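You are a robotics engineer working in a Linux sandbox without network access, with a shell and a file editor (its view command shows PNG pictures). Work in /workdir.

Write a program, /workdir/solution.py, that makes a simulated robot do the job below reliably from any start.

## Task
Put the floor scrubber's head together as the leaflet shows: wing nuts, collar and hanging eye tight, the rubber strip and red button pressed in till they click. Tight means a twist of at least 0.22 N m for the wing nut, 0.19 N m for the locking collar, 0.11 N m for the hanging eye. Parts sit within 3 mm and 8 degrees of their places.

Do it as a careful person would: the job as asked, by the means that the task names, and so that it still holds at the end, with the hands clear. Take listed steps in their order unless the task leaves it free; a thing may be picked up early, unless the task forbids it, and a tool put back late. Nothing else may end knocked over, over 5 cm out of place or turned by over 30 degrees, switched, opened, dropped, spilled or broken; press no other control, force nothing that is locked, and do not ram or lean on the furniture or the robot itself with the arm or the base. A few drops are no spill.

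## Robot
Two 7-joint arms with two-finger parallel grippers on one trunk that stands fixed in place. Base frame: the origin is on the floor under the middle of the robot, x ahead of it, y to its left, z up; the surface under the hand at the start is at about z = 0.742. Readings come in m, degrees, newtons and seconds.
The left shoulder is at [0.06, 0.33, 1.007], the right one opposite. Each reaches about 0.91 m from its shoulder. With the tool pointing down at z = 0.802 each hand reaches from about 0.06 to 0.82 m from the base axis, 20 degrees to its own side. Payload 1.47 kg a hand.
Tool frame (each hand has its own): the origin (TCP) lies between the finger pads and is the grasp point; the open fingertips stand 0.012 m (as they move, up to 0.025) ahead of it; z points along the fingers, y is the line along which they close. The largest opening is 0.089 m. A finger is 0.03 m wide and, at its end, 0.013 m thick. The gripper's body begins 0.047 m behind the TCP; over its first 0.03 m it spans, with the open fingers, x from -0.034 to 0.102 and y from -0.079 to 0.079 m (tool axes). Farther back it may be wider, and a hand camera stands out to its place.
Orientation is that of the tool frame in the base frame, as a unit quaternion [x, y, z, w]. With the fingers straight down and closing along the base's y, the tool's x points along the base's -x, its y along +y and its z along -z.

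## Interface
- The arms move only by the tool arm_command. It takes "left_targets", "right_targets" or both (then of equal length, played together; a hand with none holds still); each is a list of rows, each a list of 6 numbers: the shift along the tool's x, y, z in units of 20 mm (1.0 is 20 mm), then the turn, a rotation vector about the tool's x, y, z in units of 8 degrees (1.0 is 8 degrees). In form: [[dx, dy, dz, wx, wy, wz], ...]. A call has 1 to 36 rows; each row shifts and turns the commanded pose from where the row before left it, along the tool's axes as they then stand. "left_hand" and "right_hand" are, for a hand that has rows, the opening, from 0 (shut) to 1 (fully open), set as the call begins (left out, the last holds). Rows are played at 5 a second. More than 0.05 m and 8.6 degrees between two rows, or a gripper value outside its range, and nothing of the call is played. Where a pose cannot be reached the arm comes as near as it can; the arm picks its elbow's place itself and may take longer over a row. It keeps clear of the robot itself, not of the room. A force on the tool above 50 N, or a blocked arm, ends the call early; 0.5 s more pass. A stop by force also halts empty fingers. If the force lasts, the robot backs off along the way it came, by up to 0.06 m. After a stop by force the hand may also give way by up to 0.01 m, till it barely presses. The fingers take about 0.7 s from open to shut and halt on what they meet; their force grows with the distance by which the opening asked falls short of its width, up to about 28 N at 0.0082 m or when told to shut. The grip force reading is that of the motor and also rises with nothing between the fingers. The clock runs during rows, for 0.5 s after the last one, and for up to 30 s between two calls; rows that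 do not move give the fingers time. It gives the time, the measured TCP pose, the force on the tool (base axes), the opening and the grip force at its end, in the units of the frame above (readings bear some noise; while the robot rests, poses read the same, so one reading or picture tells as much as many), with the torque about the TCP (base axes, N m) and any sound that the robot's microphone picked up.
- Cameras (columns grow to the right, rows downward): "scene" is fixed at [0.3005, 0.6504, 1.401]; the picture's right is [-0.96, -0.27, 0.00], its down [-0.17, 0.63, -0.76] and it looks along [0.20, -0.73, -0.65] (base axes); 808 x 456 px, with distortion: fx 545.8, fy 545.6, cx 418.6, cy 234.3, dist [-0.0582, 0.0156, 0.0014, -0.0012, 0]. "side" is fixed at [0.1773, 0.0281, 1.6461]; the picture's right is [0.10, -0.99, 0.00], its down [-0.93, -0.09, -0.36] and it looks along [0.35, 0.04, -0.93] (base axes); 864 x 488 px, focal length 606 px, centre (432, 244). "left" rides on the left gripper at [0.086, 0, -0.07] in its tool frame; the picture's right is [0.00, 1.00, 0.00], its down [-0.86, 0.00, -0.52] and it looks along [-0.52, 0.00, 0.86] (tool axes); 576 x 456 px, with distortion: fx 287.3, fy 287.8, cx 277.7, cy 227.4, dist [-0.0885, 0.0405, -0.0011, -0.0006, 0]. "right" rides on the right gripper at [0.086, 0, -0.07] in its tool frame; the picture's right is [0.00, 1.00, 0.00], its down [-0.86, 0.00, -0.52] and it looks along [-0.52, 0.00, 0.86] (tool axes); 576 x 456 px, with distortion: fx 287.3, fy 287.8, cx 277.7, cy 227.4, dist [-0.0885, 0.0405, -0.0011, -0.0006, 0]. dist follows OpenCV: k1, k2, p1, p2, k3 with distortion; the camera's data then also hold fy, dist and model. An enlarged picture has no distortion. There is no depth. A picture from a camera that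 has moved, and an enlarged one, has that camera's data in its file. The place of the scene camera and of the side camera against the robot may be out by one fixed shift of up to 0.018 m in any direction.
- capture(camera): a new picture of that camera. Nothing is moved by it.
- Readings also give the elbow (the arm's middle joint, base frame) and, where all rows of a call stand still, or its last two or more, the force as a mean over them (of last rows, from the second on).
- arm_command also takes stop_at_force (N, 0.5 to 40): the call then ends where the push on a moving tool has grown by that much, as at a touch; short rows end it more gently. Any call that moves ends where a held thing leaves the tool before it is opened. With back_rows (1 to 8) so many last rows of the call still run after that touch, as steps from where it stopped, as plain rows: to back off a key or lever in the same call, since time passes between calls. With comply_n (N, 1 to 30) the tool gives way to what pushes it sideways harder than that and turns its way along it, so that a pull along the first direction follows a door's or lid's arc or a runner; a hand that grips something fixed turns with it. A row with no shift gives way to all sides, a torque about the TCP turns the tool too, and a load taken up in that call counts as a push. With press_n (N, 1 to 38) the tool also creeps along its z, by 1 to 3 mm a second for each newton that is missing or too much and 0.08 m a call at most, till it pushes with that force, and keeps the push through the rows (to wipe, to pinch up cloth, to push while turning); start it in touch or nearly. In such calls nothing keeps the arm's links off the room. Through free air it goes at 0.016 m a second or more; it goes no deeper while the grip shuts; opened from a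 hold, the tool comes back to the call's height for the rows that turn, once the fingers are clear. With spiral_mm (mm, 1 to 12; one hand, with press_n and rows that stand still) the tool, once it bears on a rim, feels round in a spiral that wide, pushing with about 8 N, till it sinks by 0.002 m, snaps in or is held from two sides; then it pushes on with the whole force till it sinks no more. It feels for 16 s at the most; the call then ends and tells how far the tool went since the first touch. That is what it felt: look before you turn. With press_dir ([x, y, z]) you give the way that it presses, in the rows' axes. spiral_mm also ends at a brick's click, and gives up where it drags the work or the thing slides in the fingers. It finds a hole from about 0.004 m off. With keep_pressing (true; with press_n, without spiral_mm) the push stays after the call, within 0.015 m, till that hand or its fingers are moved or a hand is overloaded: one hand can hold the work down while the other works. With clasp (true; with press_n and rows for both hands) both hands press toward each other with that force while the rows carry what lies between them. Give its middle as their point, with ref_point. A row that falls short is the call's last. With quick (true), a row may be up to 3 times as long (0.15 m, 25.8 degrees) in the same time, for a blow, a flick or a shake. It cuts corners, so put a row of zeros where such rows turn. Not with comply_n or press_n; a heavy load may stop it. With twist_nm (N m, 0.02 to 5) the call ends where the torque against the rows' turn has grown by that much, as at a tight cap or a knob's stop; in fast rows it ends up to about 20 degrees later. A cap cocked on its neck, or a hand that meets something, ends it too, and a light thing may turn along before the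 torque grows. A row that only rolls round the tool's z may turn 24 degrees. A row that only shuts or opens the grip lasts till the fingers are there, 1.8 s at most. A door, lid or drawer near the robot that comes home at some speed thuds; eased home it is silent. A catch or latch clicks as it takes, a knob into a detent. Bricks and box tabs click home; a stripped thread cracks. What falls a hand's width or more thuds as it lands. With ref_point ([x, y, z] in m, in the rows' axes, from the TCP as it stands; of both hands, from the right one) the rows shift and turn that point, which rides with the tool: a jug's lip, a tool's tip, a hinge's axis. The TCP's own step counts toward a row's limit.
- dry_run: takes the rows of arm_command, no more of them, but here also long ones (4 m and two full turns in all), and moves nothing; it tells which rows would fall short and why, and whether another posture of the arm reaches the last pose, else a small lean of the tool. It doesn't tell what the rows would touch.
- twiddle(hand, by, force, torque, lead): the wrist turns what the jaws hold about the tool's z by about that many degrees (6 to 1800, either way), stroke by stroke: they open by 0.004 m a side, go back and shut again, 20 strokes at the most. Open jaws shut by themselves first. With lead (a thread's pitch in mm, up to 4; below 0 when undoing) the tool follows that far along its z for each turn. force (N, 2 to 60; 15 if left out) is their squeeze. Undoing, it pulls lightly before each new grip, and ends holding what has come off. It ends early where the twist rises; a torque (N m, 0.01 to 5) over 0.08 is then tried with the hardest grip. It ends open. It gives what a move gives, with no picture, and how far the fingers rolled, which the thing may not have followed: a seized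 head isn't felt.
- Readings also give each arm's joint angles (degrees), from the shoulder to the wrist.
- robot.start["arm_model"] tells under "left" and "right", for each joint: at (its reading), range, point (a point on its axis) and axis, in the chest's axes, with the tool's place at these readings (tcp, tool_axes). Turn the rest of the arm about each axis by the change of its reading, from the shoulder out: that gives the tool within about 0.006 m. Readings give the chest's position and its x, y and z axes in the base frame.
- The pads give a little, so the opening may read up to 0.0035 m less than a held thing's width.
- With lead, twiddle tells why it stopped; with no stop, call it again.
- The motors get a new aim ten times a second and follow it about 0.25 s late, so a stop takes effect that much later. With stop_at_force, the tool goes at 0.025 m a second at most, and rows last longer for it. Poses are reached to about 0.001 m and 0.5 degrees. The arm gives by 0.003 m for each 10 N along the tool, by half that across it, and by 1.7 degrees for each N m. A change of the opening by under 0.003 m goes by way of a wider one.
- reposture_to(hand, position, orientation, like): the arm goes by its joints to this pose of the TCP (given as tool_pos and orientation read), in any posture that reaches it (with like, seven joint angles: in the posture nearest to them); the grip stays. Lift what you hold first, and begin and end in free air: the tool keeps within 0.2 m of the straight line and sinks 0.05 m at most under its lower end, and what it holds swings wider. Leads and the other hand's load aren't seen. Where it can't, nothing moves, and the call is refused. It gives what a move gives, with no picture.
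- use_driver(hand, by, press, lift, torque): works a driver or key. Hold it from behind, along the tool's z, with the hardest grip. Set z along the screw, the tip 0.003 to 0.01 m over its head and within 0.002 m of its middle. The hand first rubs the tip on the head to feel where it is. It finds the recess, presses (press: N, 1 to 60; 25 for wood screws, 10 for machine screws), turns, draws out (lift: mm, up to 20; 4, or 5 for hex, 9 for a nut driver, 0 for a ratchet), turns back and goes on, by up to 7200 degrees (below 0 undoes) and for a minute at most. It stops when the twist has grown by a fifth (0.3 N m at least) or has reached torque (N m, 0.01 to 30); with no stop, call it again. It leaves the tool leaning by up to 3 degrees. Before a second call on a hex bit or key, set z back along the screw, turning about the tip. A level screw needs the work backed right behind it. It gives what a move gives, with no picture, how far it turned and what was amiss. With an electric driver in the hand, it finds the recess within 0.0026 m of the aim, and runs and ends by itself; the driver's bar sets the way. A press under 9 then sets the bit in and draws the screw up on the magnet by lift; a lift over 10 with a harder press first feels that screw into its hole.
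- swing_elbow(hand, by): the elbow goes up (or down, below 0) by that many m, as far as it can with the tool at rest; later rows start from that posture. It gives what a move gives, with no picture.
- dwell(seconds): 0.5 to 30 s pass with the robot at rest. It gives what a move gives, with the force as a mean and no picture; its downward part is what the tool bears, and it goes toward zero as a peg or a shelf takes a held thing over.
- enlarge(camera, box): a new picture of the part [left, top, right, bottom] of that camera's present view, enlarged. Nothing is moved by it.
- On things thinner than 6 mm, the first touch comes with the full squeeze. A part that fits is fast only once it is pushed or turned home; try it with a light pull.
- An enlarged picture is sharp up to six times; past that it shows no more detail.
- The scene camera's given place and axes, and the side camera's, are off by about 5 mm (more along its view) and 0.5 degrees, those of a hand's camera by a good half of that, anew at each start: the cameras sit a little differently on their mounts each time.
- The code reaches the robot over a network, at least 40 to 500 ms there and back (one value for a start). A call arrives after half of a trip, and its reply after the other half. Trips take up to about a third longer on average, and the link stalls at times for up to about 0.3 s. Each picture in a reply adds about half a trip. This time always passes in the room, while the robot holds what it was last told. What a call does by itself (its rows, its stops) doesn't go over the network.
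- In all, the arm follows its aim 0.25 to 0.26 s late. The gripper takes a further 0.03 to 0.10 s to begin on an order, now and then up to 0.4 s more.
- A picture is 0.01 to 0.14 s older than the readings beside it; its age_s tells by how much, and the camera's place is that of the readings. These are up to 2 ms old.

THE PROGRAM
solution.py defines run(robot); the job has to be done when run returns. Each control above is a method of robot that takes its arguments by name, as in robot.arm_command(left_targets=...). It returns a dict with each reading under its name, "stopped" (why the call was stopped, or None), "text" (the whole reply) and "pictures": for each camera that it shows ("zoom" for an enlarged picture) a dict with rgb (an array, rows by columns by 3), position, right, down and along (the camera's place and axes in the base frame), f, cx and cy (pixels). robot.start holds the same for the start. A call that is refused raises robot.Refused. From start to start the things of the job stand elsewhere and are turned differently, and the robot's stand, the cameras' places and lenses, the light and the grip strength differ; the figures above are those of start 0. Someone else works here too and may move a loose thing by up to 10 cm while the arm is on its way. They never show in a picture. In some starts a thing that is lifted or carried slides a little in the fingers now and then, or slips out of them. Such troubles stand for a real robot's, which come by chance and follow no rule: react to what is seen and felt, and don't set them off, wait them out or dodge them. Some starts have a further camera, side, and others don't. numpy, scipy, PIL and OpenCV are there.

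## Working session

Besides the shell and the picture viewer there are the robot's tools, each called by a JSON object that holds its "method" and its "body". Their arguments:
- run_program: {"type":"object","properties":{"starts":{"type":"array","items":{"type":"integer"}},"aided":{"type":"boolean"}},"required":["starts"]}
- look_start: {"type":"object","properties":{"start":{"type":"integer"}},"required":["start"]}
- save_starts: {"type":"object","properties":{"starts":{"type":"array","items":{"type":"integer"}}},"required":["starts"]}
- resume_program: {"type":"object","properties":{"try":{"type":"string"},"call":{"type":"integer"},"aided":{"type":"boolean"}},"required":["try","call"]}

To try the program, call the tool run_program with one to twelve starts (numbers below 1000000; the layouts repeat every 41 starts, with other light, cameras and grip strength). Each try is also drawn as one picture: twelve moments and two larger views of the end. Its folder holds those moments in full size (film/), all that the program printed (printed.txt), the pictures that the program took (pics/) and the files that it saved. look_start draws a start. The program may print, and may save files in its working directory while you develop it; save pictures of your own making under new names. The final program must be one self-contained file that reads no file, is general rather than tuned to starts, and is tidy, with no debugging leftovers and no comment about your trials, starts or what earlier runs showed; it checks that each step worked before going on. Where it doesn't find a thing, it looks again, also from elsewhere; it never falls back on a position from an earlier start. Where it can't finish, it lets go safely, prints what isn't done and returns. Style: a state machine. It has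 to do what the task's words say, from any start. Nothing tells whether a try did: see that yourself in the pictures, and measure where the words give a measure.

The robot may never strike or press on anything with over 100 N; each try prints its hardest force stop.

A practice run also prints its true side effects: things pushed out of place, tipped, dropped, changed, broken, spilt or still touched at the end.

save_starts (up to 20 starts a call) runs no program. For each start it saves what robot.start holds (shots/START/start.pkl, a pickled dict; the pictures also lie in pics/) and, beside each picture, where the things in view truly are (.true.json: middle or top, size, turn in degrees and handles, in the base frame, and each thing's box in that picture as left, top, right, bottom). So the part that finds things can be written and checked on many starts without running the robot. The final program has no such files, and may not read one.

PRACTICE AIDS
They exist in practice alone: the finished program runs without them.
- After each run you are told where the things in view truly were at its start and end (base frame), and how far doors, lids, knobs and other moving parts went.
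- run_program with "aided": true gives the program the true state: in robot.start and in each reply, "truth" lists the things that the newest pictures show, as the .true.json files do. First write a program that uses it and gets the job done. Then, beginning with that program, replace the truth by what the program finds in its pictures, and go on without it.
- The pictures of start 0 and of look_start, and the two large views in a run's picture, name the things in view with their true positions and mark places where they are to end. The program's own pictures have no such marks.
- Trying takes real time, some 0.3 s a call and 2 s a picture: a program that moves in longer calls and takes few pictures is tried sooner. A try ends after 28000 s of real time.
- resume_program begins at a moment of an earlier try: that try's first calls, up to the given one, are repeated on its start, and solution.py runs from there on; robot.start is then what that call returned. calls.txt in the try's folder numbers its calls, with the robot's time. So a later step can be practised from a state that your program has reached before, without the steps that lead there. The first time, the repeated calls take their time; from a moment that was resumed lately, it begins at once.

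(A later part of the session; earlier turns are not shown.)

```bash
cd /workdir && cat src/p10_geometry.py src/p40_arm.py src/p50_parts.py
```

```text
import copy
import functools
import heapq
import itertools
from collections import namedtuple
from enum import Enum

import cv2
import numpy as np
from numpy.lib.stride_tricks import sliding_window_view
from scipy.optimize import least_squares
from scipy.spatial.transform import Rotation

MM = 1e-3
X, Y, Z = np.eye(3)


# ---------------------------------------------------------------- geometry

def unit(v):
    v = np.asarray(v, float)
    return v / (np.linalg.norm(v, axis=-1, keepdims=True) + 1e-12)


def turn(axis, degrees):
    return cv2.Rodrigues(unit(axis) * np.radians(degrees))[0]


def heading(v):
    return float(np.degrees(np.arctan2(v[1], v[0])))


def angle(a, b):
    return float(np.degrees(np.arccos(np.clip(unit(a) @ unit(b), -1, 1))))


def wrap(degrees, period=360.0):
    return (degrees + period / 2) % period - period / 2


def crossing(v):
    """The matrix that, put after a row of vectors, gives their cross products with v."""
    return np.array([[0, -v[2], v[1]], [v[2], 0, -v[0]], [-v[1], v[0], 0]])


def swing(a, b):
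    """The shortest rotation that takes the unit vector a to the unit vector b."""
    K = np.outer(b, a) - np.outer(a, b)
    return np.eye(3) + K + K @ K / max(1 + a @ b, 1e-9)


class Pose:
    """A rigid frame: `a @ b` chains two frames, `a(points)` maps points out of the frame."""

    def __init__(self, p=(0, 0, 0), R=None):
        self.p = np.array(p, float)
        self.R = np.eye(3) if R is None else np.array(R, float)

    def __matmul__(self, other):
        return Pose(self(other.p), self.R @ other.R)

    def __call__(self, points):
        return np.asarray(points, float) @ self.R.T + self.p

    @property
    def inv(self):
        return Pose(-self.R.T @ self.p, self.R.T)

    @property
    def axis(self):
        return self.R[:, 2]

    def shifted(self, v):
        return Pose(self.p + v, self.R)

    def turned(self, R, about=None):
        about = self.p if about is None else about
        return Pose(about + R @ (self.p - about), R @ self.R)

    def spun(self, degrees):
        """Turned about its own z axis."""
        return Pose(self.p, self.R @ turn(Z, degrees))

    def nudged(self, step):
        """Shifted by step[:3] and turned by the rotation vector step[3:], both in the outer axes."""
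        return Pose(self.p + step[:3], Rotation.from_rotvec(step[3:]).as_matrix() @ self.R)

    def gap(self, other):
        """Distance in m and angle in degrees to another frame."""
        return (float(np.linalg.norm(other.p - self.p)),
                float(np.degrees(Rotation.from_matrix(self.R.T @ other.R).magnitude())))

    def step_to(self, other):
        return np.r_[other.p - self.p, Rotation.from_matrix(other.R @ self.R.T).as_rotvec()]

    def towards(self, other, share):
        return self.nudged(share * self.step_to(other))


# ---------------------------------------------------------------- arms

FULL_OPENING, LOOKING_OPENING = 0.089, 0.05
DOWNWARD = np.diag([-1.0, 1.0, -1.0])
STILL = [0.0] * 6
WRIST_BACK, WRIST_ASIDE, UPPER_ARM, FOREARM, ARM_LENGTH = 0.247, 0.076, 0.298, 0.351, 0.638
FOREARM_CRANK = np.radians(12.75)
SPIN_LIMIT, LEAN_LIMIT = 148, 58
HIGH_UP = 1.04
# The covariance with which the tool comes to rest about its commanded pose.
SCATTER = np.diag(np.repeat([0.45 * MM, np.radians(0.25)], 3) ** 2)
FAR_OFF = 1.3 * MM

Load = namedtuple('Load', 'shape pose width')


class Setback(Exception):
    """Something did not go as planned; `lost` tells that things may no longer be where they were seen."""

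    def __init__(self, reason, lost=False):
        super().__init__(reason)
        self.lost = lost


class Flip(Setback):
    """A part that was held by its edges has turned flat between the pads."""


def rows_between(start, goal, step, twist=8.0):
    """Rows of arm_command that lead straight from one frame to another."""
    distance, degrees = start.gap(goal)
    count = max(1, int(np.ceil(max(distance / step, degrees / twist) - 1e-6)))
    spin = Rotation.from_matrix(start.R.T @ goal.R).as_rotvec(degrees=True) / count / 8
    return [np.r_[start.towards(goal, i / count).R.T @ (goal.p - start.p) / count / 0.02, spin].tolist()
            for i in range(count)]


class Arm:
    """One arm with its gripper and hand camera.

    Its `spin` is the tool's turn about its own axis, 0 with the camera on the side away from the shoulder.
    The last joint cannot pass a spin of 180 degrees. Rows start from the commanded pose, which no reading gives
    exactly: `aim` is the estimate of it and `doubt` that estimate's covariance.
    """

    def __init__(self, robot, side, readings):
        self.robot, self.side, self.readings = robot, side, readings
        self.sign = 1 if side == 'left' else -1
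        chest = Pose(readings['chest position'], np.transpose(readings['chest axes']))
        self.shoulder = chest(readings['arm_model'][side]['point'][0])
        self.aim, self.doubt = self.pose, SCATTER
        self.lens = readings['pictures'][side]
        axes = np.transpose([self.lens['right'], self.lens['down'], self.lens['along']])
        self.parking = self.frame(np.array([0.56, self.sign * 0.52, HIGH_UP]), 0)
        self.mount = self.pose.inv @ Pose(self.lens['position'], Rotation.from_matrix(axes).as_matrix())
        self.wood = np.array([0.14, 0.19])
        self.load, self.unreached = None, []
        self.clicked = self.squeezing = False

    def read(self, name):
        return np.array(self.readings[f'{self.side}_{name}'], float)

    @property
    def pose(self):
        return Pose(self.read('tool_pos'), Rotation.from_quat(self.read('orientation')).as_matrix())

    @property
    def width(self):
        return float(self.read('gripper_width'))

    @property
    def drift(self):
        """How far the upper arm has twisted out of its best posture, in degrees."""
        return abs(self.read('joint angles')[2])

    # ---- what the arm can reach

    def outward(self, point):
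        return unit((point - self.shoulder) * [1, 1, 0])

    def leaning(self, point, degrees):
        """The tool's axis when it leans outward, which lengthens the reach."""
        return unit(self.outward(point) * np.tan(np.radians(degrees)) - Z)

    def frame(self, point, spin, axis=-Z):
        return Pose(point, swing(-Z, axis) @ turn(Z, heading(point - self.shoulder) + spin + 180) @ DOWNWARD)

    def spin(self, tool):
        return wrap(heading(swing(tool.axis, -Z) @ tool.R[:, 0]) - heading(tool.p - self.shoulder))

    def wrist(self, tool):
        """The way from the shoulder to the wrist."""
        ahead = swing(-Z, tool.axis) @ self.outward(tool.p)
        return tool.p - WRIST_BACK * tool.axis - WRIST_ASIDE * ahead - self.shoulder

    def forearm(self, tool, swivel):
        """The frame of the forearm's end when the elbow has swung outward by so many degrees."""
        ahead = upright = swing(-Z, tool.axis) @ self.outward(tool.p)
        for _ in range(3):
            wrist = tool.p - WRIST_BACK * tool.axis - WRIST_ASIDE * ahead
            length, way = np.linalg.norm(wrist - self.shoulder), unit(wrist - self.shoulder)
            up = turn(way, -self.sign * swivel) @ unit(Z - way[2] * way)
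            cosine = (length ** 2 + FOREARM ** 2 - UPPER_ARM ** 2) / (2 * length * FOREARM)
            bend = np.arccos(min(cosine, 1)) + FOREARM_CRANK
            along = way * np.cos(bend) - up * np.sin(bend)
            ahead = unit(along - (along @ tool.axis) * tool.axis + 0.15 * upright)
        hinge = np.cross(ahead, tool.axis)
        along = unit(along - (along @ hinge) * hinge)
        return Pose(wrist, np.transpose([np.cross(hinge, along), hinge, along]))

    def reaching(self, tool, dots):
        """Where these points of the hand are at a frame; if that leans far, also all the room the forearm may take."""
        swivels = (0, 25, 50) if -tool.axis[2] < np.cos(np.radians(22)) else ()
        bulge = FOREARM_DOTS * [1, self.sign, 1]
        return np.vstack([tool(dots), *(self.forearm(tool, swivel)(bulge) for swivel in swivels)])

    def strain(self, tool, lift=0.0, slack=0.0):
        """How awkward the frame is for the arm, also when lifted; infinite if it is out of reach."""
        if -tool.axis[2] < np.cos(np.radians(LEAN_LIMIT + slack * 1500)):
            return np.inf
        wrist, spin = self.wrist(tool), abs(self.spin(tool))
        stretch = max(np.linalg.norm(wrist), np.linalg.norm(wrist + lift * Z))
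        if stretch > ARM_LENGTH + slack or spin > SPIN_LIMIT + slack * 1500:
            return np.inf
        misses = sum(np.all(np.less(tool.gap(frame), (0.05, 25))) for frame in self.unreached)
        return 3 * (1 + tool.axis[2]) + max(0, spin - 100) / 25 + max(0, stretch - 0.6) * 60 + 5 * misses

    def drawn_in(self, tool):
        """The frame, shifted towards the shoulder until the arm is long enough for it."""
        while np.linalg.norm(self.wrist(tool)) > ARM_LENGTH:
            tool = tool.shifted(-0.005 * self.outward(tool.p))
        return tool

    def leant_out(self, tool):
        """The frame, leaning outward until the arm is long enough for it, as far as that helps."""
        for _ in range(12):
            if np.linalg.norm(self.wrist(tool)) > ARM_LENGTH:
                tool = tool.turned(swing(-Z, self.leaning(tool.p, 1.5)))
        return self.drawn_in(tool)

    def route(self, *goals):
        """Frames that lead through the goals without winding the last joint up."""
        start, frames = self.aim, []
        joint = self.sign * self.read('joint angles')[6]
        first = joint + wrap(self.spin(start) - joint)
        for goal in goals:
            last = self.spin(goal)
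            count = int(max(abs(last - first), angle(start.axis, goal.axis)) // 45) + 1
            frames += [self.frame(start.p + (goal.p - start.p) * s, first + (last - first) * s,
                                  unit(start.axis + (goal.axis - start.axis) * s))
                       for s in np.arange(1, count) / count] + [goal]
            start, first = goal, last
        return frames

    def can_follow(self, *goals):
        frames = self.route(*goals)
        rows = [row for a, b in zip((self.aim, *frames), frames) for row in rows_between(a, b, 1.0, 90)]
        return 'fall short' not in self.robot.dry_run(**{f'{self.side}_targets': rows})['text']

    # ---- moving

    def call(self, control, **arguments):
        reply = getattr(self.robot, control)(**arguments)
        self.readings.update(reply)
        sounds = ''.join(line for line in reply['text'].split('\n') if 'heard' in line)
        self.clicked |= 'snap' in sounds or 'click' in sounds
        return reply

    def play(self, rows, opening=None, **options):
        """Plays rows, in as many calls as it takes; gives the reason why they were stopped, or None."""
        if opening is not None:
            options[f'{self.side}_hand'] = float(np.clip(opening / FULL_OPENING, 0, 1))
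            self.squeezing = opening == 0
        for first in range(0, len(rows), 36):
            some = rows[first:first + 36]
            reply = self.call('arm_command', **{f'{self.side}_targets': some}, **options)
            if reply['stopped'] or 'out of reach' in reply['text']:
                self.aim, self.doubt = self.pose, SCATTER
                return reply['stopped']
            self.track(some)
        return None

    def track(self, rows):
        """Carries the aim along the rows, and corrects it by the reading if the hand has come to rest freely."""
        start, lever = self.aim, np.eye(6)
        for row in rows:
            self.aim = self.aim @ Pose().nudged(np.multiply(row, np.repeat([0.02, np.radians(8)], 3)))
        lever[:3, 3:] = np.cross(self.aim.p - start.p, np.eye(3))
        self.doubt = lever @ self.doubt @ lever.T + 0.2 * SCATTER
        bound = self.squeezing and not self.load and self.width > 1.5 * MM
        if rows[-1] is STILL and len(rows) > 1 and not bound and np.linalg.norm(self.read('ft_force')) < 3:
            miss = self.aim.step_to(self.pose)
            self.doubt = self.doubt + np.outer(miss, miss) * (np.linalg.norm(miss[:3]) > FAR_OFF)
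            gain = self.doubt @ np.linalg.inv(self.doubt + SCATTER)
            self.aim, self.doubt = self.aim.nudged(gain @ miss), self.doubt - gain @ self.doubt

    def move(self, *goals, step=0.035, twist=8.0, rest=1, opening=None, **options):
        """Goes straight through the given frames of the tool, by at most `step` m and `twist` degrees a row."""
        rows = [row for a, b in zip((self.aim, *goals), goals) for row in rows_between(a, b, step, twist)]
        return self.play(rows + [STILL] * rest, opening, **options)

    def go(self, *goals, **options):
        """Moves through free air."""
        allowed = 5 * MM + 0.015 * self.aim.gap(goals[-1])[0]
        for way in (goals, goals[-1:]):
            stopped = self.move(*way, **options)
            self.mind_load()
            if stopped:
                raise Setback(f'the {self.side} hand was {stopped}', lost=True)
            distance, degrees = self.pose.gap(goals[-1])
            if distance < allowed and degrees < 4:
                return
            if distance > 0.03:
                break
        self.unreached.append(goals[-1])
        raise Setback(f'the {self.side} hand fell short')

    def straighten(self, tool):
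        """Goes by the joints to a frame high up, with the elbow over the line from the shoulder to the hand."""
        like = [-self.sign * heading(tool.p - self.shoulder), 10, 0, 100, 0, 70, self.sign * self.spin(tool)]
        try:
            self.call('reposture_to', hand=self.side, position=tool.p.tolist(),
                      orientation=Rotation.from_matrix(tool.R).as_quat().tolist(), like=np.round(like, 1).tolist())
        except self.robot.Refused:
            self.call('swing_elbow', hand=self.side, by=0.2)
        self.aim, self.doubt = self.pose, SCATTER

    def feel(self, goal, force, step=1 * MM):
        """Goes slowly until it touches something; tells whether it did."""
        stopped = self.move(goal, step=step, stop_at_force=force)
        if not stopped and self.pose.gap(goal)[0] > FAR_OFF:
            stopped = self.move(goal, step=step, stop_at_force=force)
        self.mind_load()
        return bool(stopped)

    def mind_load(self):
        if self.load and self.width < 1.5 * MM:
            self.load = None
            raise Setback('the part slipped out of the fingers', lost=True)
        if self.load and abs(self.width - self.load.width) > 4 * MM:
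            self.load = Load(self.load.shape, self.load.pose.spun(90), self.width)
            raise Flip('the part turned between the fingers')

    def grip(self, opening):
        self.play([STILL], opening)
        return self.width

    def roll(self, degrees, pitch, rate, **options):
        """Rolls about the tool's axis, advancing by `pitch` for each full turn."""
        count = max(1, int(np.ceil(abs(degrees) / rate)))
        row = [0, 0, pitch * degrees / 360 / count / 0.02, 0, 0, degrees / count / 8]
        return self.play([row] * count + [STILL], **options)

    def turn_back(self, lift, goal, opening):
        """Opens, rises to one frame, rolls half a turn back and comes down to the other."""
        rows = (rows_between(self.aim, lift, 0.01) + [STILL] + [[0, 0, 0, 0, 0, -22.5 / 8]] * 8
                + rows_between(lift.spun(-180), goal, 0.01) + [STILL])
        if self.play(rows, opening) or (self.pose.gap(goal)[0] > 2.5 * MM and self.feel(goal, 4)):
            raise Setback('the hand could not turn back')

    def twist(self, readings):
        """The mean torque with which the work resists a clockwise turn."""
        moments = [self.read('moment')]
        for _ in range(readings - 1):
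            self.play([STILL])
            moments.append(self.read('moment'))
        return float(np.mean(moments, axis=0)[2])

    def dots(self, opening=None):
        """Points all over the hand and its load, in the tool's frame."""
        hand = hand_dots(round(self.width if opening is None or self.load else opening, 3))
        return np.r_[hand, self.load.pose(self.load.shape.dots)] if self.load else hand

    # ---- looking

    def enlarge(self, ray, share):
        """That share of the hand camera's picture, around a direction given as x / z and y / z."""
        size = np.array(self.lens['rgb'].shape[1::-1])
        half = size / 2 * np.clip(share, 1 / 6, 1)
        bend = 1 + self.lens['dist'][0] * min(ray @ ray, 2) + self.lens['dist'][1] * min(ray @ ray, 2) ** 2
        middle = np.clip(ray * bend * self.lens['f'] + [self.lens['cx'], self.lens['cy']], half, size - half)
        box = np.r_[middle - half, middle + half].round(2).tolist()
        return self.call('enlarge', camera=self.side, box=box)['pictures']['zoom']

    def view(self, picture):
        view = View(picture, self.pose, self.mount, self.wood)
        view.blind = [(FINGER, view.tool @ finger) for finger in fingers(self.width)]
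        return view

    def look(self, point, size):
        """An enlarged view that shows `size` m around a point."""
        q = (self.pose @ self.mount).inv(point)
        depth = max(q[2], 0.03)
        return self.view(self.enlarge(q[:2] / depth, size * self.lens['f'] / depth / len(self.lens['rgb'])))

    def look_over(self, shape, pose, margin):
        """As many enlarged views along a shape as show all of it well."""
        count = int(shape.radius / 0.05) + 1
        spots = [shape.centre + shape.radius * ((2 * k + 1) / count - 1) * X for k in range(count)]
        return [self.look(pose(spot), 2 * shape.radius / count + margin) for spot in spots]

    def scan(self, points, zoom):
        """One view of all the points, pieced together from enlarged pictures and evened out in brightness."""
        q = (self.pose @ self.mount).inv(points)
        rays = q[:, :2] / np.maximum(q[:, 2:], 0.03)
        rays = rays[np.all((rays > [-0.98, -0.8]) & (rays < [1.04, 0.35]), axis=1)]
        tile = 0.97 * np.array(self.lens['rgb'].shape[1::-1]) / self.lens['f'] / zoom
        counts = np.maximum(np.round(np.ptp(rays, axis=0) / tile + 0.3), 1)
        low = np.maximum((rays.min(0) + rays.max(0) - counts * tile) / 2, [-1.0, -0.82])
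        places = np.floor((rays - low) / tile)
        f = zoom * self.lens['f']
        whole = np.zeros((*np.round(counts * tile * f).astype(int)[::-1], 3), np.float32)
        for place in np.unique(places[np.all((places >= 0) & (places < counts), axis=1)], axis=0):
            part = self.enlarge(low + (place + 0.5) * tile, 1 / zoom)
            k = f / part['f']
            onto = np.c_[k * np.eye(2), -k * (np.array([part['cx'], part['cy']]) - 0.5) - low * f - 0.5]
            piece, cover = (cv2.warpAffine(image.astype(np.float32), onto, whole.shape[1::-1])
                            for image in (part['rgb'], np.ones(part['rgb'].shape[:2])))
            shared = (cover > 0.999) & whole.any(2)
            gain = whole[shared].sum(0) / piece[shared].sum(0) if shared.sum() > 300 else 1
            whole[cover > 0.999] = piece[cover > 0.999] * gain
        return self.view({'rgb': whole.clip(0, 255).astype(np.uint8), 'f': f, 'cx': -low[0] * f, 'cy': -low[1] * f})


# ---------------------------------------------------------------- the leaflet's parts (mm)

# A way of pinching a part: the point between the pads, the tool's axes, the width there,
# how far behind the fingertips and towards the camera the point best lies, how poor a choice it is,
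# and how far from the pads' middle the point may lie.
Pinch = namedtuple('Pinch', 'point axes width depth across cost reach', defaults=(0, 0, 12.5))
# A thread's pitch, the twist that is aimed at (N m), and how the part is turned: the fingertips' height on it,
# its width there, and the opening with which the fingers can turn back around it.
Thread = namedtuple('Thread', 'pitch twist tips width opening')

ANY_TURN, HALF_TURNS = range(0, 360, 15), (0, 180)
ACROSS, ALONG, END_TO_END = DOWNWARD, turn(Z, 90) @ DOWNWARD, turn(X, 90)


class Grasp:
    """The tool's frame on a part, leaning about the line along which the fingers close (above 0, camera up)."""

    def __init__(self, pinch, lean, across, depth):
        self.point, self.width = np.array(pinch.point) * MM, pinch.width * MM
        self.opening = self.width + 7 * MM
        R = pinch.axes @ turn(Y, lean)
        self.tool = Pose(self.point - R @ [across * MM, 0, fingertip(self.width) - depth * MM], R)
        self.cost = (pinch.cost + max(lean / 10, -lean / 7) + ((across - pinch.across) / 6) ** 2
                     + 4 * (1 - depth / pinch.depth))

    def closes_freely(self, shape):
        """Whether the pads meet nothing of the shape before they are shut to this width."""
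        q = self.tool.inv(shape.points)
        between = q[(np.abs(q[:, 0]) < 16.5 * MM) & (q[:, 2] < fingertip(self.width) + 1 * MM)]
        return np.abs(between[:, 1]).max(initial=0) < self.width / 2 + 0.7 * MM


def grasps(pinches, leans=(0, 8, 16, 24, 33, 42, 50, 57)):
    """All grasps that the pinches allow, best first."""
    return sorted((Grasp(pinch, lean, across, depth) for pinch in pinches for lean in {*leans, *np.negative(leans)}
                   for across in (0, 5, -5, 9, -9, 12.5, -12.5) if abs(across) <= pinch.reach
                   for depth in {pinch.depth, min(pinch.depth, 5), 2.5}),
                  key=lambda grasp: grasp.cost)


def grasps_from_above(part, lying, choice):
    """Grasps with the fingers pointing about straight down, by those pinches that close level as the part lies."""
    down, pinches = -lying.R[2], {}
    for pinch, yaw, side in itertools.product(choice, part.alike, (1, -1)):
        point, closing = turn(Z, yaw) @ pinch.point, side * turn(Z, yaw) @ pinch.axes[:, 1]
        if abs(closing @ down) < 0.25:
            along = unit(down - (down @ closing) * closing)
            axes = np.transpose([np.cross(closing, along), closing, along])
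            pinches[tuple(np.r_[point, closing].round(2))] = pinch._replace(point=point, axes=axes, depth=5, across=0)
    return [grasp for grasp in grasps(pinches.values(), (0, 16, 33)) if grasp.closes_freely(part.shape)]


class Part:
    """A part with its place on the block, and how far it has got.

    `heights` are those of its foot over the block's top: where it meets its seat, where it is safely in,
    where it comes to rest, and where it is home. `lying` is its pose while it is loose, and `seated` its pose
    on the block once it is in. It is `engaged` once turning or pressing has begun, and `fast` when that is over.
    `spares` are pinches that only serve to move it to a better place. By its `stem` it is held out to the other hand
    when it has toppled over.
    """

    def __init__(self, kind, place, heights, pinches, alike=ANY_TURN, seatings=ANY_TURN, spares=(), stem=(), base=None,
                 thread=None, pressed_at=()):
        self.kind, self.shape, self.name = kind, kind.shape, kind.name
        self.place, self.base = Pose(np.r_[place, 0] * MM), base
        self.entry, self.enough, self.rest, self.home = np.array(heights) * MM
        self.alike, self.seatings = alike, seatings
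        self.thread, self.pressed_at = thread, [np.array(point) * MM for point in pressed_at]
        self.grasps, self.pinches, self.stem = grasps(pinches), [*pinches, *spares, *stem], stem
        self.lying = self.seated = None
        self.engaged = self.clicked = self.fast = self.done = False

    @property
    def sunken(self):
        """Whether it lies so low between the boards that leaning fingers cannot get hold of it."""
        foot, middle = self.lying(self.shape.corners)[:, 2].min(), self.lying(self.shape.centre)[2]
        return foot < BOARD_LEVEL - 2 * MM and middle < BOARD_LEVEL + 3 * MM and not self.stem

    @property
    def seat(self):
        """The frame under its axis on the block's top, in the block's frame."""
        if self.base:
            return Pose(self.base.seated.p * [1, 1, 0], turn(Z, heading(self.base.seated.R[:, 0])))
        return self.place


def leaflet():
    """The parts in the order of the leaflet."""
    plate = Part(PLATE_KIND, (0, -7), (20.1, 6, 0, 0),
                 [Pinch((0, 0, 32), turn(Z, yaw) @ ACROSS, 31, 12) for yaw in range(0, 180, 30)],
                 HALF_TURNS, HALF_TURNS)
    nuts = [Part(NUT_KIND, stud, (20.1, 16.5, 12, 5),
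                 [Pinch((0, 0, 14), ALONG, 33.8, 8), Pinch((0, 0, 17.5), ALONG, 33.4, 3, cost=6),
                  Pinch((0, 0, 15.5), ACROSS, 2.8, 4.5, 5, 4), Pinch((0, 0, 17), ACROSS, 2.8, 3.5, 5, 6)], HALF_TURNS,
                 spares=[Pinch((0, 0, 9.75), END_TO_END, 20.4, 5, cost=6, reach=0),
                         Pinch((-4.7, 0, 9.3), turn(Y, 38.2) @ ALONG, 29.6, 5, cost=8)],
                 thread=Thread(1.0, 0.33, 5, 11.8, 40))
            for stud in STUDS]
    collet = Part(COLLET_KIND, (0, -7), (44, 39, 35.5, 32), [Pinch((0, 0, 12), ACROSS, 30.4, 3)],
                  spares=[Pinch((0, 0, 10.35), END_TO_END, 20.7, 5, cost=3)], base=plate)
    collar = Part(COLLAR_KIND, (0, -7), (53, 47, 44, 35),
                  [Pinch((0, 0, 11), ACROSS, 39.5, 7), Pinch((0, 0, 17), ACROSS, 39.5, 4, cost=3)],
                  spares=[Pinch((0, 0, 11), END_TO_END, 22, 5)], base=plate, thread=Thread(3.0, 0.275, 6, 39.5, 48))
    eye = Part(EYE_KIND, EYE_HOLE, (0, -3.3, -5, -9),
               [Pinch(EYE_RING, ALONG, 25.5, 6.5), Pinch(EYE_RING, ACROSS, 4.6, 6.5, 9, 6)], HALF_TURNS,
               spares=[Pinch(EYE_RING, turn(Y, off) @ ALONG, 25.5, 5, cost=abs(off) / 20) for off in (-45, -22, 22, 45)],
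               stem=[Pinch((0, 0, 3.5), ALONG, 4.2, 5, cost=-2)], thread=Thread(1.5, 0.16, 17, 4.6, 34))
    button = Part(BUTTON_KIND, BUTTON_HOLE, (0, -5.3, -7.3, -8),
                  [Pinch((0, 0, 13), ACROSS, 17.8, 3.5), Pinch((0, 0, 15.3), ACROSS, 17.8, 2.5, cost=6)],
                  spares=[Pinch((0, 0, 9), END_TO_END, 18, 5, cost=3)], pressed_at=[(0, 0, 18)])
    strip = Part(STRIP_KIND, (0, SLOT_Y), (0, -3, -10, -10),
                 [Pinch((-x, 0, z), turn(Z, yaw) @ ACROSS, 6, 4.5, cost=abs(x - 36) / 4 + (z - 20.5) / 2 + yaw / 90)
                  for x in (36, 43) for z in (20.5, 23.5) for yaw in (0, 180)], HALF_TURNS, HALF_TURNS,
                 pressed_at=[(36, 0, 32), (-36, 0, 32)])
    return [plate, *nuts, collet, collar, eye, button, strip]


# The strip goes in tipped by these angles; its leading corner is that far down when its foot meets the slot's rim.
STRIP_PITCH, STRIP_ROLL, STRIP_TOUCH = 6, 10, -1.0


def strip_by_corner(side, along, aside, height, pitch, roll):
    """The strip over its slot, tipped so that one corner leads; that corner's place is given from its own end place."""
    corner = np.array([-100, side * 2.9, 0])
    return (Pose((corner + [along, side * aside, height]) * MM, turn(Y, -pitch) @ turn(X, -side * roll))
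            @ Pose(-corner * MM))


# ---------------------------------------------------------------- where things are

class Room:
    """The boxes that a hand has to keep clear of."""

    def __init__(self, boxes):
        self.axes = np.float32(np.hstack([frame.R for frame, _, _ in boxes]))
        self.origins = np.float32(np.concatenate([frame.p @ frame.R for frame, _, _ in boxes]))
        self.rounding = np.float32([rounding for _, _, rounding in boxes])[:, None]
        self.cores = np.float32([half - [rounding, rounding, 0] for _, half, rounding in boxes])[..., None]

    def gaps(self, points):
        """The distance of the nearest point from each box."""
        q = np.abs(self.axes.T @ np.float32(points).T - self.origins[:, None]).reshape(len(self.cores), 3, -1)
        q = np.maximum(q - self.cores, 0) ** 2
        return np.sqrt((np.maximum(np.sqrt(q[:, 0] + q[:, 1]) - self.rounding, 0) ** 2 + q[:, 2]).min(1))

    def crowding(self, points):
        """A cost for passing close by things; infinite for a touch."""
        gaps = self.gaps(points)
        return np.inf if gaps.min() < 0.4 * MM else float(6 * (np.maximum(1 - gaps / (7 * MM), 0) ** 2).sum())


class World:
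    """What has been seen of the board, the block and the parts."""

    def __init__(self, arms):
        self.arms, self.parts = arms, leaflet()
        self.board = self.block = self.first_block = None

    def seat(self, part):
        return self.block @ part.seat

    def assembly(self, without=None):
        """The parts on the block, as (shape, pose) pairs."""
        return [(part.shape, self.block @ part.seated) for part in self.parts if part.seated and part is not without]

    def loose(self, without=None):
        return [(part.shape, part.lying) for part in self.parts if part.lying and part is not without]

    def solids(self, without=None):
        """All that can hide something."""
        held = [(arm.load.shape, arm.pose @ arm.load.pose) for arm in self.arms if arm.load]
        return [(BLOCK, self.block)] + self.assembly(without) + self.loose(without) + held

    def assembly_boxes(self, without=None):
        return [piece for shape, pose in self.assembly(without) for piece in moved(shape.boxes, pose)]

    def boxes(self, without=None, block=True):
        """The ground first, then all that stands on it; the block with its parts may be left out."""
        boxes = moved(GROUND, self.board, -1.5 * MM) + moved(HOLDERS, self.board, 1 * MM)
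        boxes += moved(LEAFLETS + OTHER_JOBS, self.board, 4 * MM)
        boxes += [piece for shape, pose in self.loose(without) for piece in moved(shape.boxes, pose, 1.2 * MM)]
        return boxes + moved(BLOCK.boxes, self.block) + self.assembly_boxes(without) if block else boxes

    def room(self, arm, without=None):
        """The room for one arm, with the other hand in it."""
        other = self.arms[arm is self.arms[0]]
        return Room(self.boxes(without) + moved(hand_boxes(other.width), other.pose, 3 * MM))
```

```bash
cd /workdir && cat src/p55_sight.py
```

```text
# ---------------------------------------------------------------- telling where things are from the views

def best(found):
    return max(found, key=lambda pair: pair[0])


def best_fit(kind, starts, views, leeway, others=()):
    """Of the fits from these first guesses the one that the views bear out best, as (merit, pose).

    A poor fit may have caught on an edge beside the right one, and is tried again from a little way off.
    """
    def rated(start, spreads):
        pose = fit(kind.shape, start, views, leeway, spreads, others)
        return merit(kind, pose, views, others), pose

    quality, pose = best(rated(start, COARSE + FINE) for start in starts)
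    sideways = [Pose(y * MM * Y).spun(yaw) for y in (-2, 0, 2) for yaw in (-1, 0, 1)]
    for steps in ([Pose(x * MM * X) for x in np.arange(-9, 9.1, 1.5) if x], sideways):
        if quality < 0.5:
            retried = best(rated(pose @ step, FINE[1:]) for step in steps)
            quality, pose = retried if retried[0] > quality + 0.05 else (quality, pose)
    return quality, pose


def levelled(pose, level):
    return Pose([*pose.p[:2], level], turn(Z, heading(pose.R[:, 0])))


def find_level(kind, guess, views, reach, degrees, others=(), spot=(0, 0, 0)):
    """A thing that stays level and is within some reach and turn of a guess, as (merit, pose).

    The fit may tip and sink a little. It is then set level again so that a spot on it stays on its line of sight.
    """
    middle = guess(kind.shape.centre)
    starts = search(kind, kind.around(guess, degrees), views, middle - reach, middle + reach, others, 2)
    quality, pose = best_fit(kind, [guess] + starts, views, LEVEL, others)
    level, sight = levelled(pose, guess.p[2]), pose(spot) - views[0].camera.p
    miss = pose(spot) - level(spot)
    return quality, level.shifted(miss - sight * miss[2] / sight[2])


def find_mount(block, pairs):
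    """The block and the camera's frame on the hand, from pairs of views from different sides, as (merit, block, frame).

    The block is fitted to each pair by itself first, and once more from the joint result if that leaves a pair out.
    """
    views, rough = sum(pairs, []), [find_level(GAUGE_KIND, block, pair, 0.016, 4)[1] for pair in pairs]
    block = rough[-1]
    starts = [[pose.shifted(further * MM * unit(pose.p - pair[0].camera.p)) for further in range(-8, 9, 4)]
              for pose, pair in zip(rough, pairs)]
    for _ in range(2):
        guesses = [best_fit(GAUGE_KIND, some, pair, ASKEW)[1] for some, pair in zip(starts, pairs)]
        block, mount = calibrate(GAUGE, block, [guess for guess in guesses for _ in range(2)], views)
        quality = min(agreement(GAUGE, block, pair) for pair in pairs)
        if quality > 0.35:
            break
        starts = [[block @ Pose(3 * MM * step) for step in (0 * X, X, -X, Y, -Y)]] * len(pairs)
    return quality, block, mount


def settle(kind, start, views, others):
    """A loose part, fitted in all ways and then laid exactly as it can rest, if it is that nearly; as (merit, pose)."""
    shape = kind.shape
    pose = fit(shape, start, views, UPRIGHT, (1.5, 1.0), others)
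    pose = fit(shape, pose, views, FREE, (1.5,) + FINE, others)
    tilt = angle(pose.axis, Z)
    up = min((turn(X, side * way)[2] for way, _ in kind.ways for side in (1, -1)), key=lambda v: angle(v, pose.R[2]))
    if kind.round and 20 < tilt < 160:
        up = unit(pose.R[2] * [1, 1, 0])
        way = np.radians(min((way for way, _ in kind.ways), key=lambda way: abs(way - tilt)))
        up = up * np.sin(way) + Z * np.cos(way)
    found = [pose]
    if angle(up, pose.R[2]) < 9:
        rested = pose.turned(swing(pose.R @ up, Z), pose(shape.centre))
        found.insert(0, fit(shape, rested, views, UPRIGHT, FINE[1:], others))
    merits = [merit(kind, pose, views, others) for pose in found]
    k = int(merits[-1] > 1.08 * merits[0])
    return merits[k], found[k]


def tipped_over(kind, pose, views, others, trust=1.0):
    """The best fit from a pose tipped to all sides, as (merit, pose)."""
    starts = [pose.turned(turn(pose.R @ turn(Z, yaw)[0], 18), pose(kind.shape.centre)) for yaw in range(0, 360, 60)]
    quality, pose = best(settle(kind, start, views, others) for start in starts)
    return trust * quality, pose


def find_part(kind, guess, views, others):
    """A loose part at or near a guess, however it lies, as (merit, pose)."""
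    middle, foot = guess(kind.shape.centre), guess(kind.shape.corners)[:, 2].min()
    levels = [foot] if foot > BOARD_LEVEL + 0.02 else [TABLE_LEVEL, BOARD_LEVEL]
    stances = [stance for level in levels for stance in kind.stances(level)]
    starts = [guess] + search(kind, stances, views, middle - 0.02, middle + 0.02, others, 4)
    quality, pose = best(settle(kind, start, views, others) for start in starts)
    if kind is EYE_KIND and angle(pose.axis, Z) > 45:
        turned = [pose.turned(turn(Z, yaw), pose(EYE_RING * MM)) for yaw in range(10, 360, 10)]
        turned.sort(key=lambda start: -agreement(EYE, start, views, others, 1 * MM)
                    * colouring(kind, start, views, others))
        quality, pose = best([(quality, pose)] + [settle(kind, start, views, others) for start in turned[:3]])
    if kind is STRIP_KIND and angle(pose.axis, Z) < 3 and abs(pose.p[2] - BOARD_LEVEL) < 6 * MM:
        return quality, fit(STRIP, levelled(pose, BOARD_LEVEL), views, (1, 1, 0, 0, 0, 0.5), FINE[1:], others)
    return (quality, pose) if quality > 0.55 else best([(quality, pose), tipped_over(kind, pose, views, others)])


def candidates(world, kind, views, on_block):
    """Where parts of a kind may lie, on the bench or also on the block, as (merit, pose) pairs."""
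    others = [(BLOCK, world.block)] + world.assembly()
    if kind is STRIP_KIND:
        in_clips = find_level(kind, world.board @ CLIPS, views, 0.012, 2, others)
        if in_clips[0] > 0.12:
            return [in_clips]
    starts = search(kind, kind.stances(BOARD_LEVEL), views, world.board((-0.12, -0.36, 0)),
                    world.board((0.105, 0.385, 0)), others, 14)
    starts += [part.lying for part in world.parts if part.kind is kind and part.lying]
    if on_block:
        corners = world.block(BLOCK.corners)
        starts += search(kind, kind.stances(BLOCK_LEVEL + 2 * MM), views, corners.min(0), corners.max(0), (), 6)
    found = []
    for start in starts:
        showing = [view for view in views if view.sees(start(kind.shape.skin), others).mean() > 0.3]
        if showing:
            found.append(settle(kind, start, showing, others))
    return found


def doubts(doubted, kind, pose):
    """How often a thing of this kind was sought in vain at that pose."""
    return sum(k is kind and np.linalg.norm(pose(kind.shape.centre) - place) < 0.018 for k, place in doubted)


def sort_out(world, views, doubted, dropped=None):
    """Gives each part that is still loose its likeliest place; two things cannot be in the same place."""
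    wanted = [part for part in world.parts if not part.seated]
    found = []
    for kind in dict.fromkeys(part.kind for part in wanted):
        for quality, pose in candidates(world, kind, views, kind is dropped):
            if quality > 0.1:
                found.append((quality * 0.6 ** doubts(doubted, kind, pose), kind, pose))
    for part in wanted:
        part.lying = None
    for _, kind, pose in sorted(found, key=lambda item: -item[0]):
        vacant = [part for part in wanted if part.kind is kind and not part.lying]
        taken = Room(world.boxes()[len(GROUND):])
        if vacant and np.mean([taken.gaps([point]).min() == 0 for point in pose(kind.shape.skin)]) < 0.3:
            vacant[0].lying = pose
    nuts = [part for part in wanted if part.kind is NUT_KIND and part.lying]
    for part, pose in zip(nuts, sorted((part.lying for part in nuts), key=lambda pose: world.block.inv(pose.p)[0])):
        part.lying = pose


def find_in_hand(kind, pose, pinched, views, others):
    """A held part at or near a pose, as (merit, pose); `pinched` is the tool's frame at the point between the pads.

    The part may have slid along the pads (x, z), swung towards one of them (about x), pitched between them (about y)
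    or spun (about z); it is less likely to have risen than sunk.
    The camera looks along the strip, and so cannot tell how low that hangs.
    """
    shape = kind.shape
    spin = {PLATE: 8, EYE: 8, NUT: 5}.get(shape, 1.5)
    across, _, along = pose.axis @ pinched.R
    frame = pinched @ Pose(R=turn(Y, np.degrees(np.arctan2(across, along))))

    def slide(found):
        return found(pose.inv(frame.p)) - frame.p

    def rated(step, leeway, spreads=FINE, origin=pose):
        pivot = frame.shifted(slide(origin))
        start = pivot @ Pose().nudged(np.r_[np.multiply(step[:3], MM), np.radians(step[3:])]) @ pivot.inv @ origin
        found = fit(shape, start, views, leeway, spreads, others, pivot)
        return agreement(shape, found, views, others) - 0.012 * max(-slide(found) @ pinched.axis / MM, 0), found

    def swings(origin, degrees):
        return [rated((0, 0, 0, swung, 0, 0), (0.5, 0.3, 0.5, 3, 4, spin), FINE, origin) for swung in degrees]

    if shape is STRIP:
        return rated(STILL, (1, 0.3, 0, 0.5, 0, spin))
    snug = rated(STILL, (0.3, 0.3, 0.3, 2, 3, spin))
    shifted = swings(pose, (-14, -9, -4.5, 4.5, 9, 14))
    if best([snug] + shifted)[0] < 0.5 or np.linalg.norm(slide(snug[1])) > 0.7 * MM:
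        steps = [(x, 0, z, 0, 0, 0) for x in (-3, 0, 3) for z in (-7, -3, 0, 3)]
        steps += [(0, 0, 0, 0, y, 0) for y in (-24, -12, -5, 5, 12, 24)]
        steps += [(0, 0, z, 0, 0, spun * spin) for spun in np.linspace(-3, 3, 16) for z in (0, 6) if spin > 2]
        shifted += [rated(step, (1.5, 0.4, 2, 2, 8, spin), (2.0,) + FINE[:-1]) for step in steps]
        shifted += swings(best(shifted)[1], (-24, -18, -12, -6, 6, 12, 18, 24))
    if best([snug] + shifted)[0] < 0.35:
        steps = [(0, 0, z, x, y, 0) for z in (-6, 0, 6) for x in (-12, 0, 12) for y in (-15, 0, 15)]
        shifted += [rated(step, (3, 1, 3, 8, 8, spin), (2.0,) + FINE[:-1]) for step in steps]
    return best(shifted) if best(shifted)[0] > max(snug[0] + 0.025, 0.3) else snug


def find_seated(world, part, views):
    """A part in its seat, as (merit, pose on the block)."""
    heights = np.linspace(part.home, part.enough, int((part.enough - part.home) / (4 * MM)) + 2)
    yaws = (0,) if part.kind.round or part.seatings is HALF_TURNS else range(0, 180, 20)
    guesses = [world.block @ Pose(part.seat.p + z * Z, part.seated.R).spun(yaw) for z in heights for yaw in yaws]
    others, spin = world.solids(part), 15 if len(yaws) > 1 else 1
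    rough = [fit(part.shape, guess, views, (0.3, 0.3, 3, 0, 0, spin), (2.0, 1.0), others) for guess in guesses]
    pose = max(rough, key=lambda pose: agreement(part.shape, pose, views, others, 0.4 * MM))
    pose = fit(part.shape, pose, views, (0.7, 0.7, 2, 2, 2, spin), FINE, others)
    quality = merit(part.kind, pose, views, others)
    if quality < 0.4 and not part.engaged and part.shape is not STRIP:
        quality, pose = best([(quality, pose), tipped_over(part.kind, pose, views, others, 0.8)])
    return quality, world.block.inv @ pose
```

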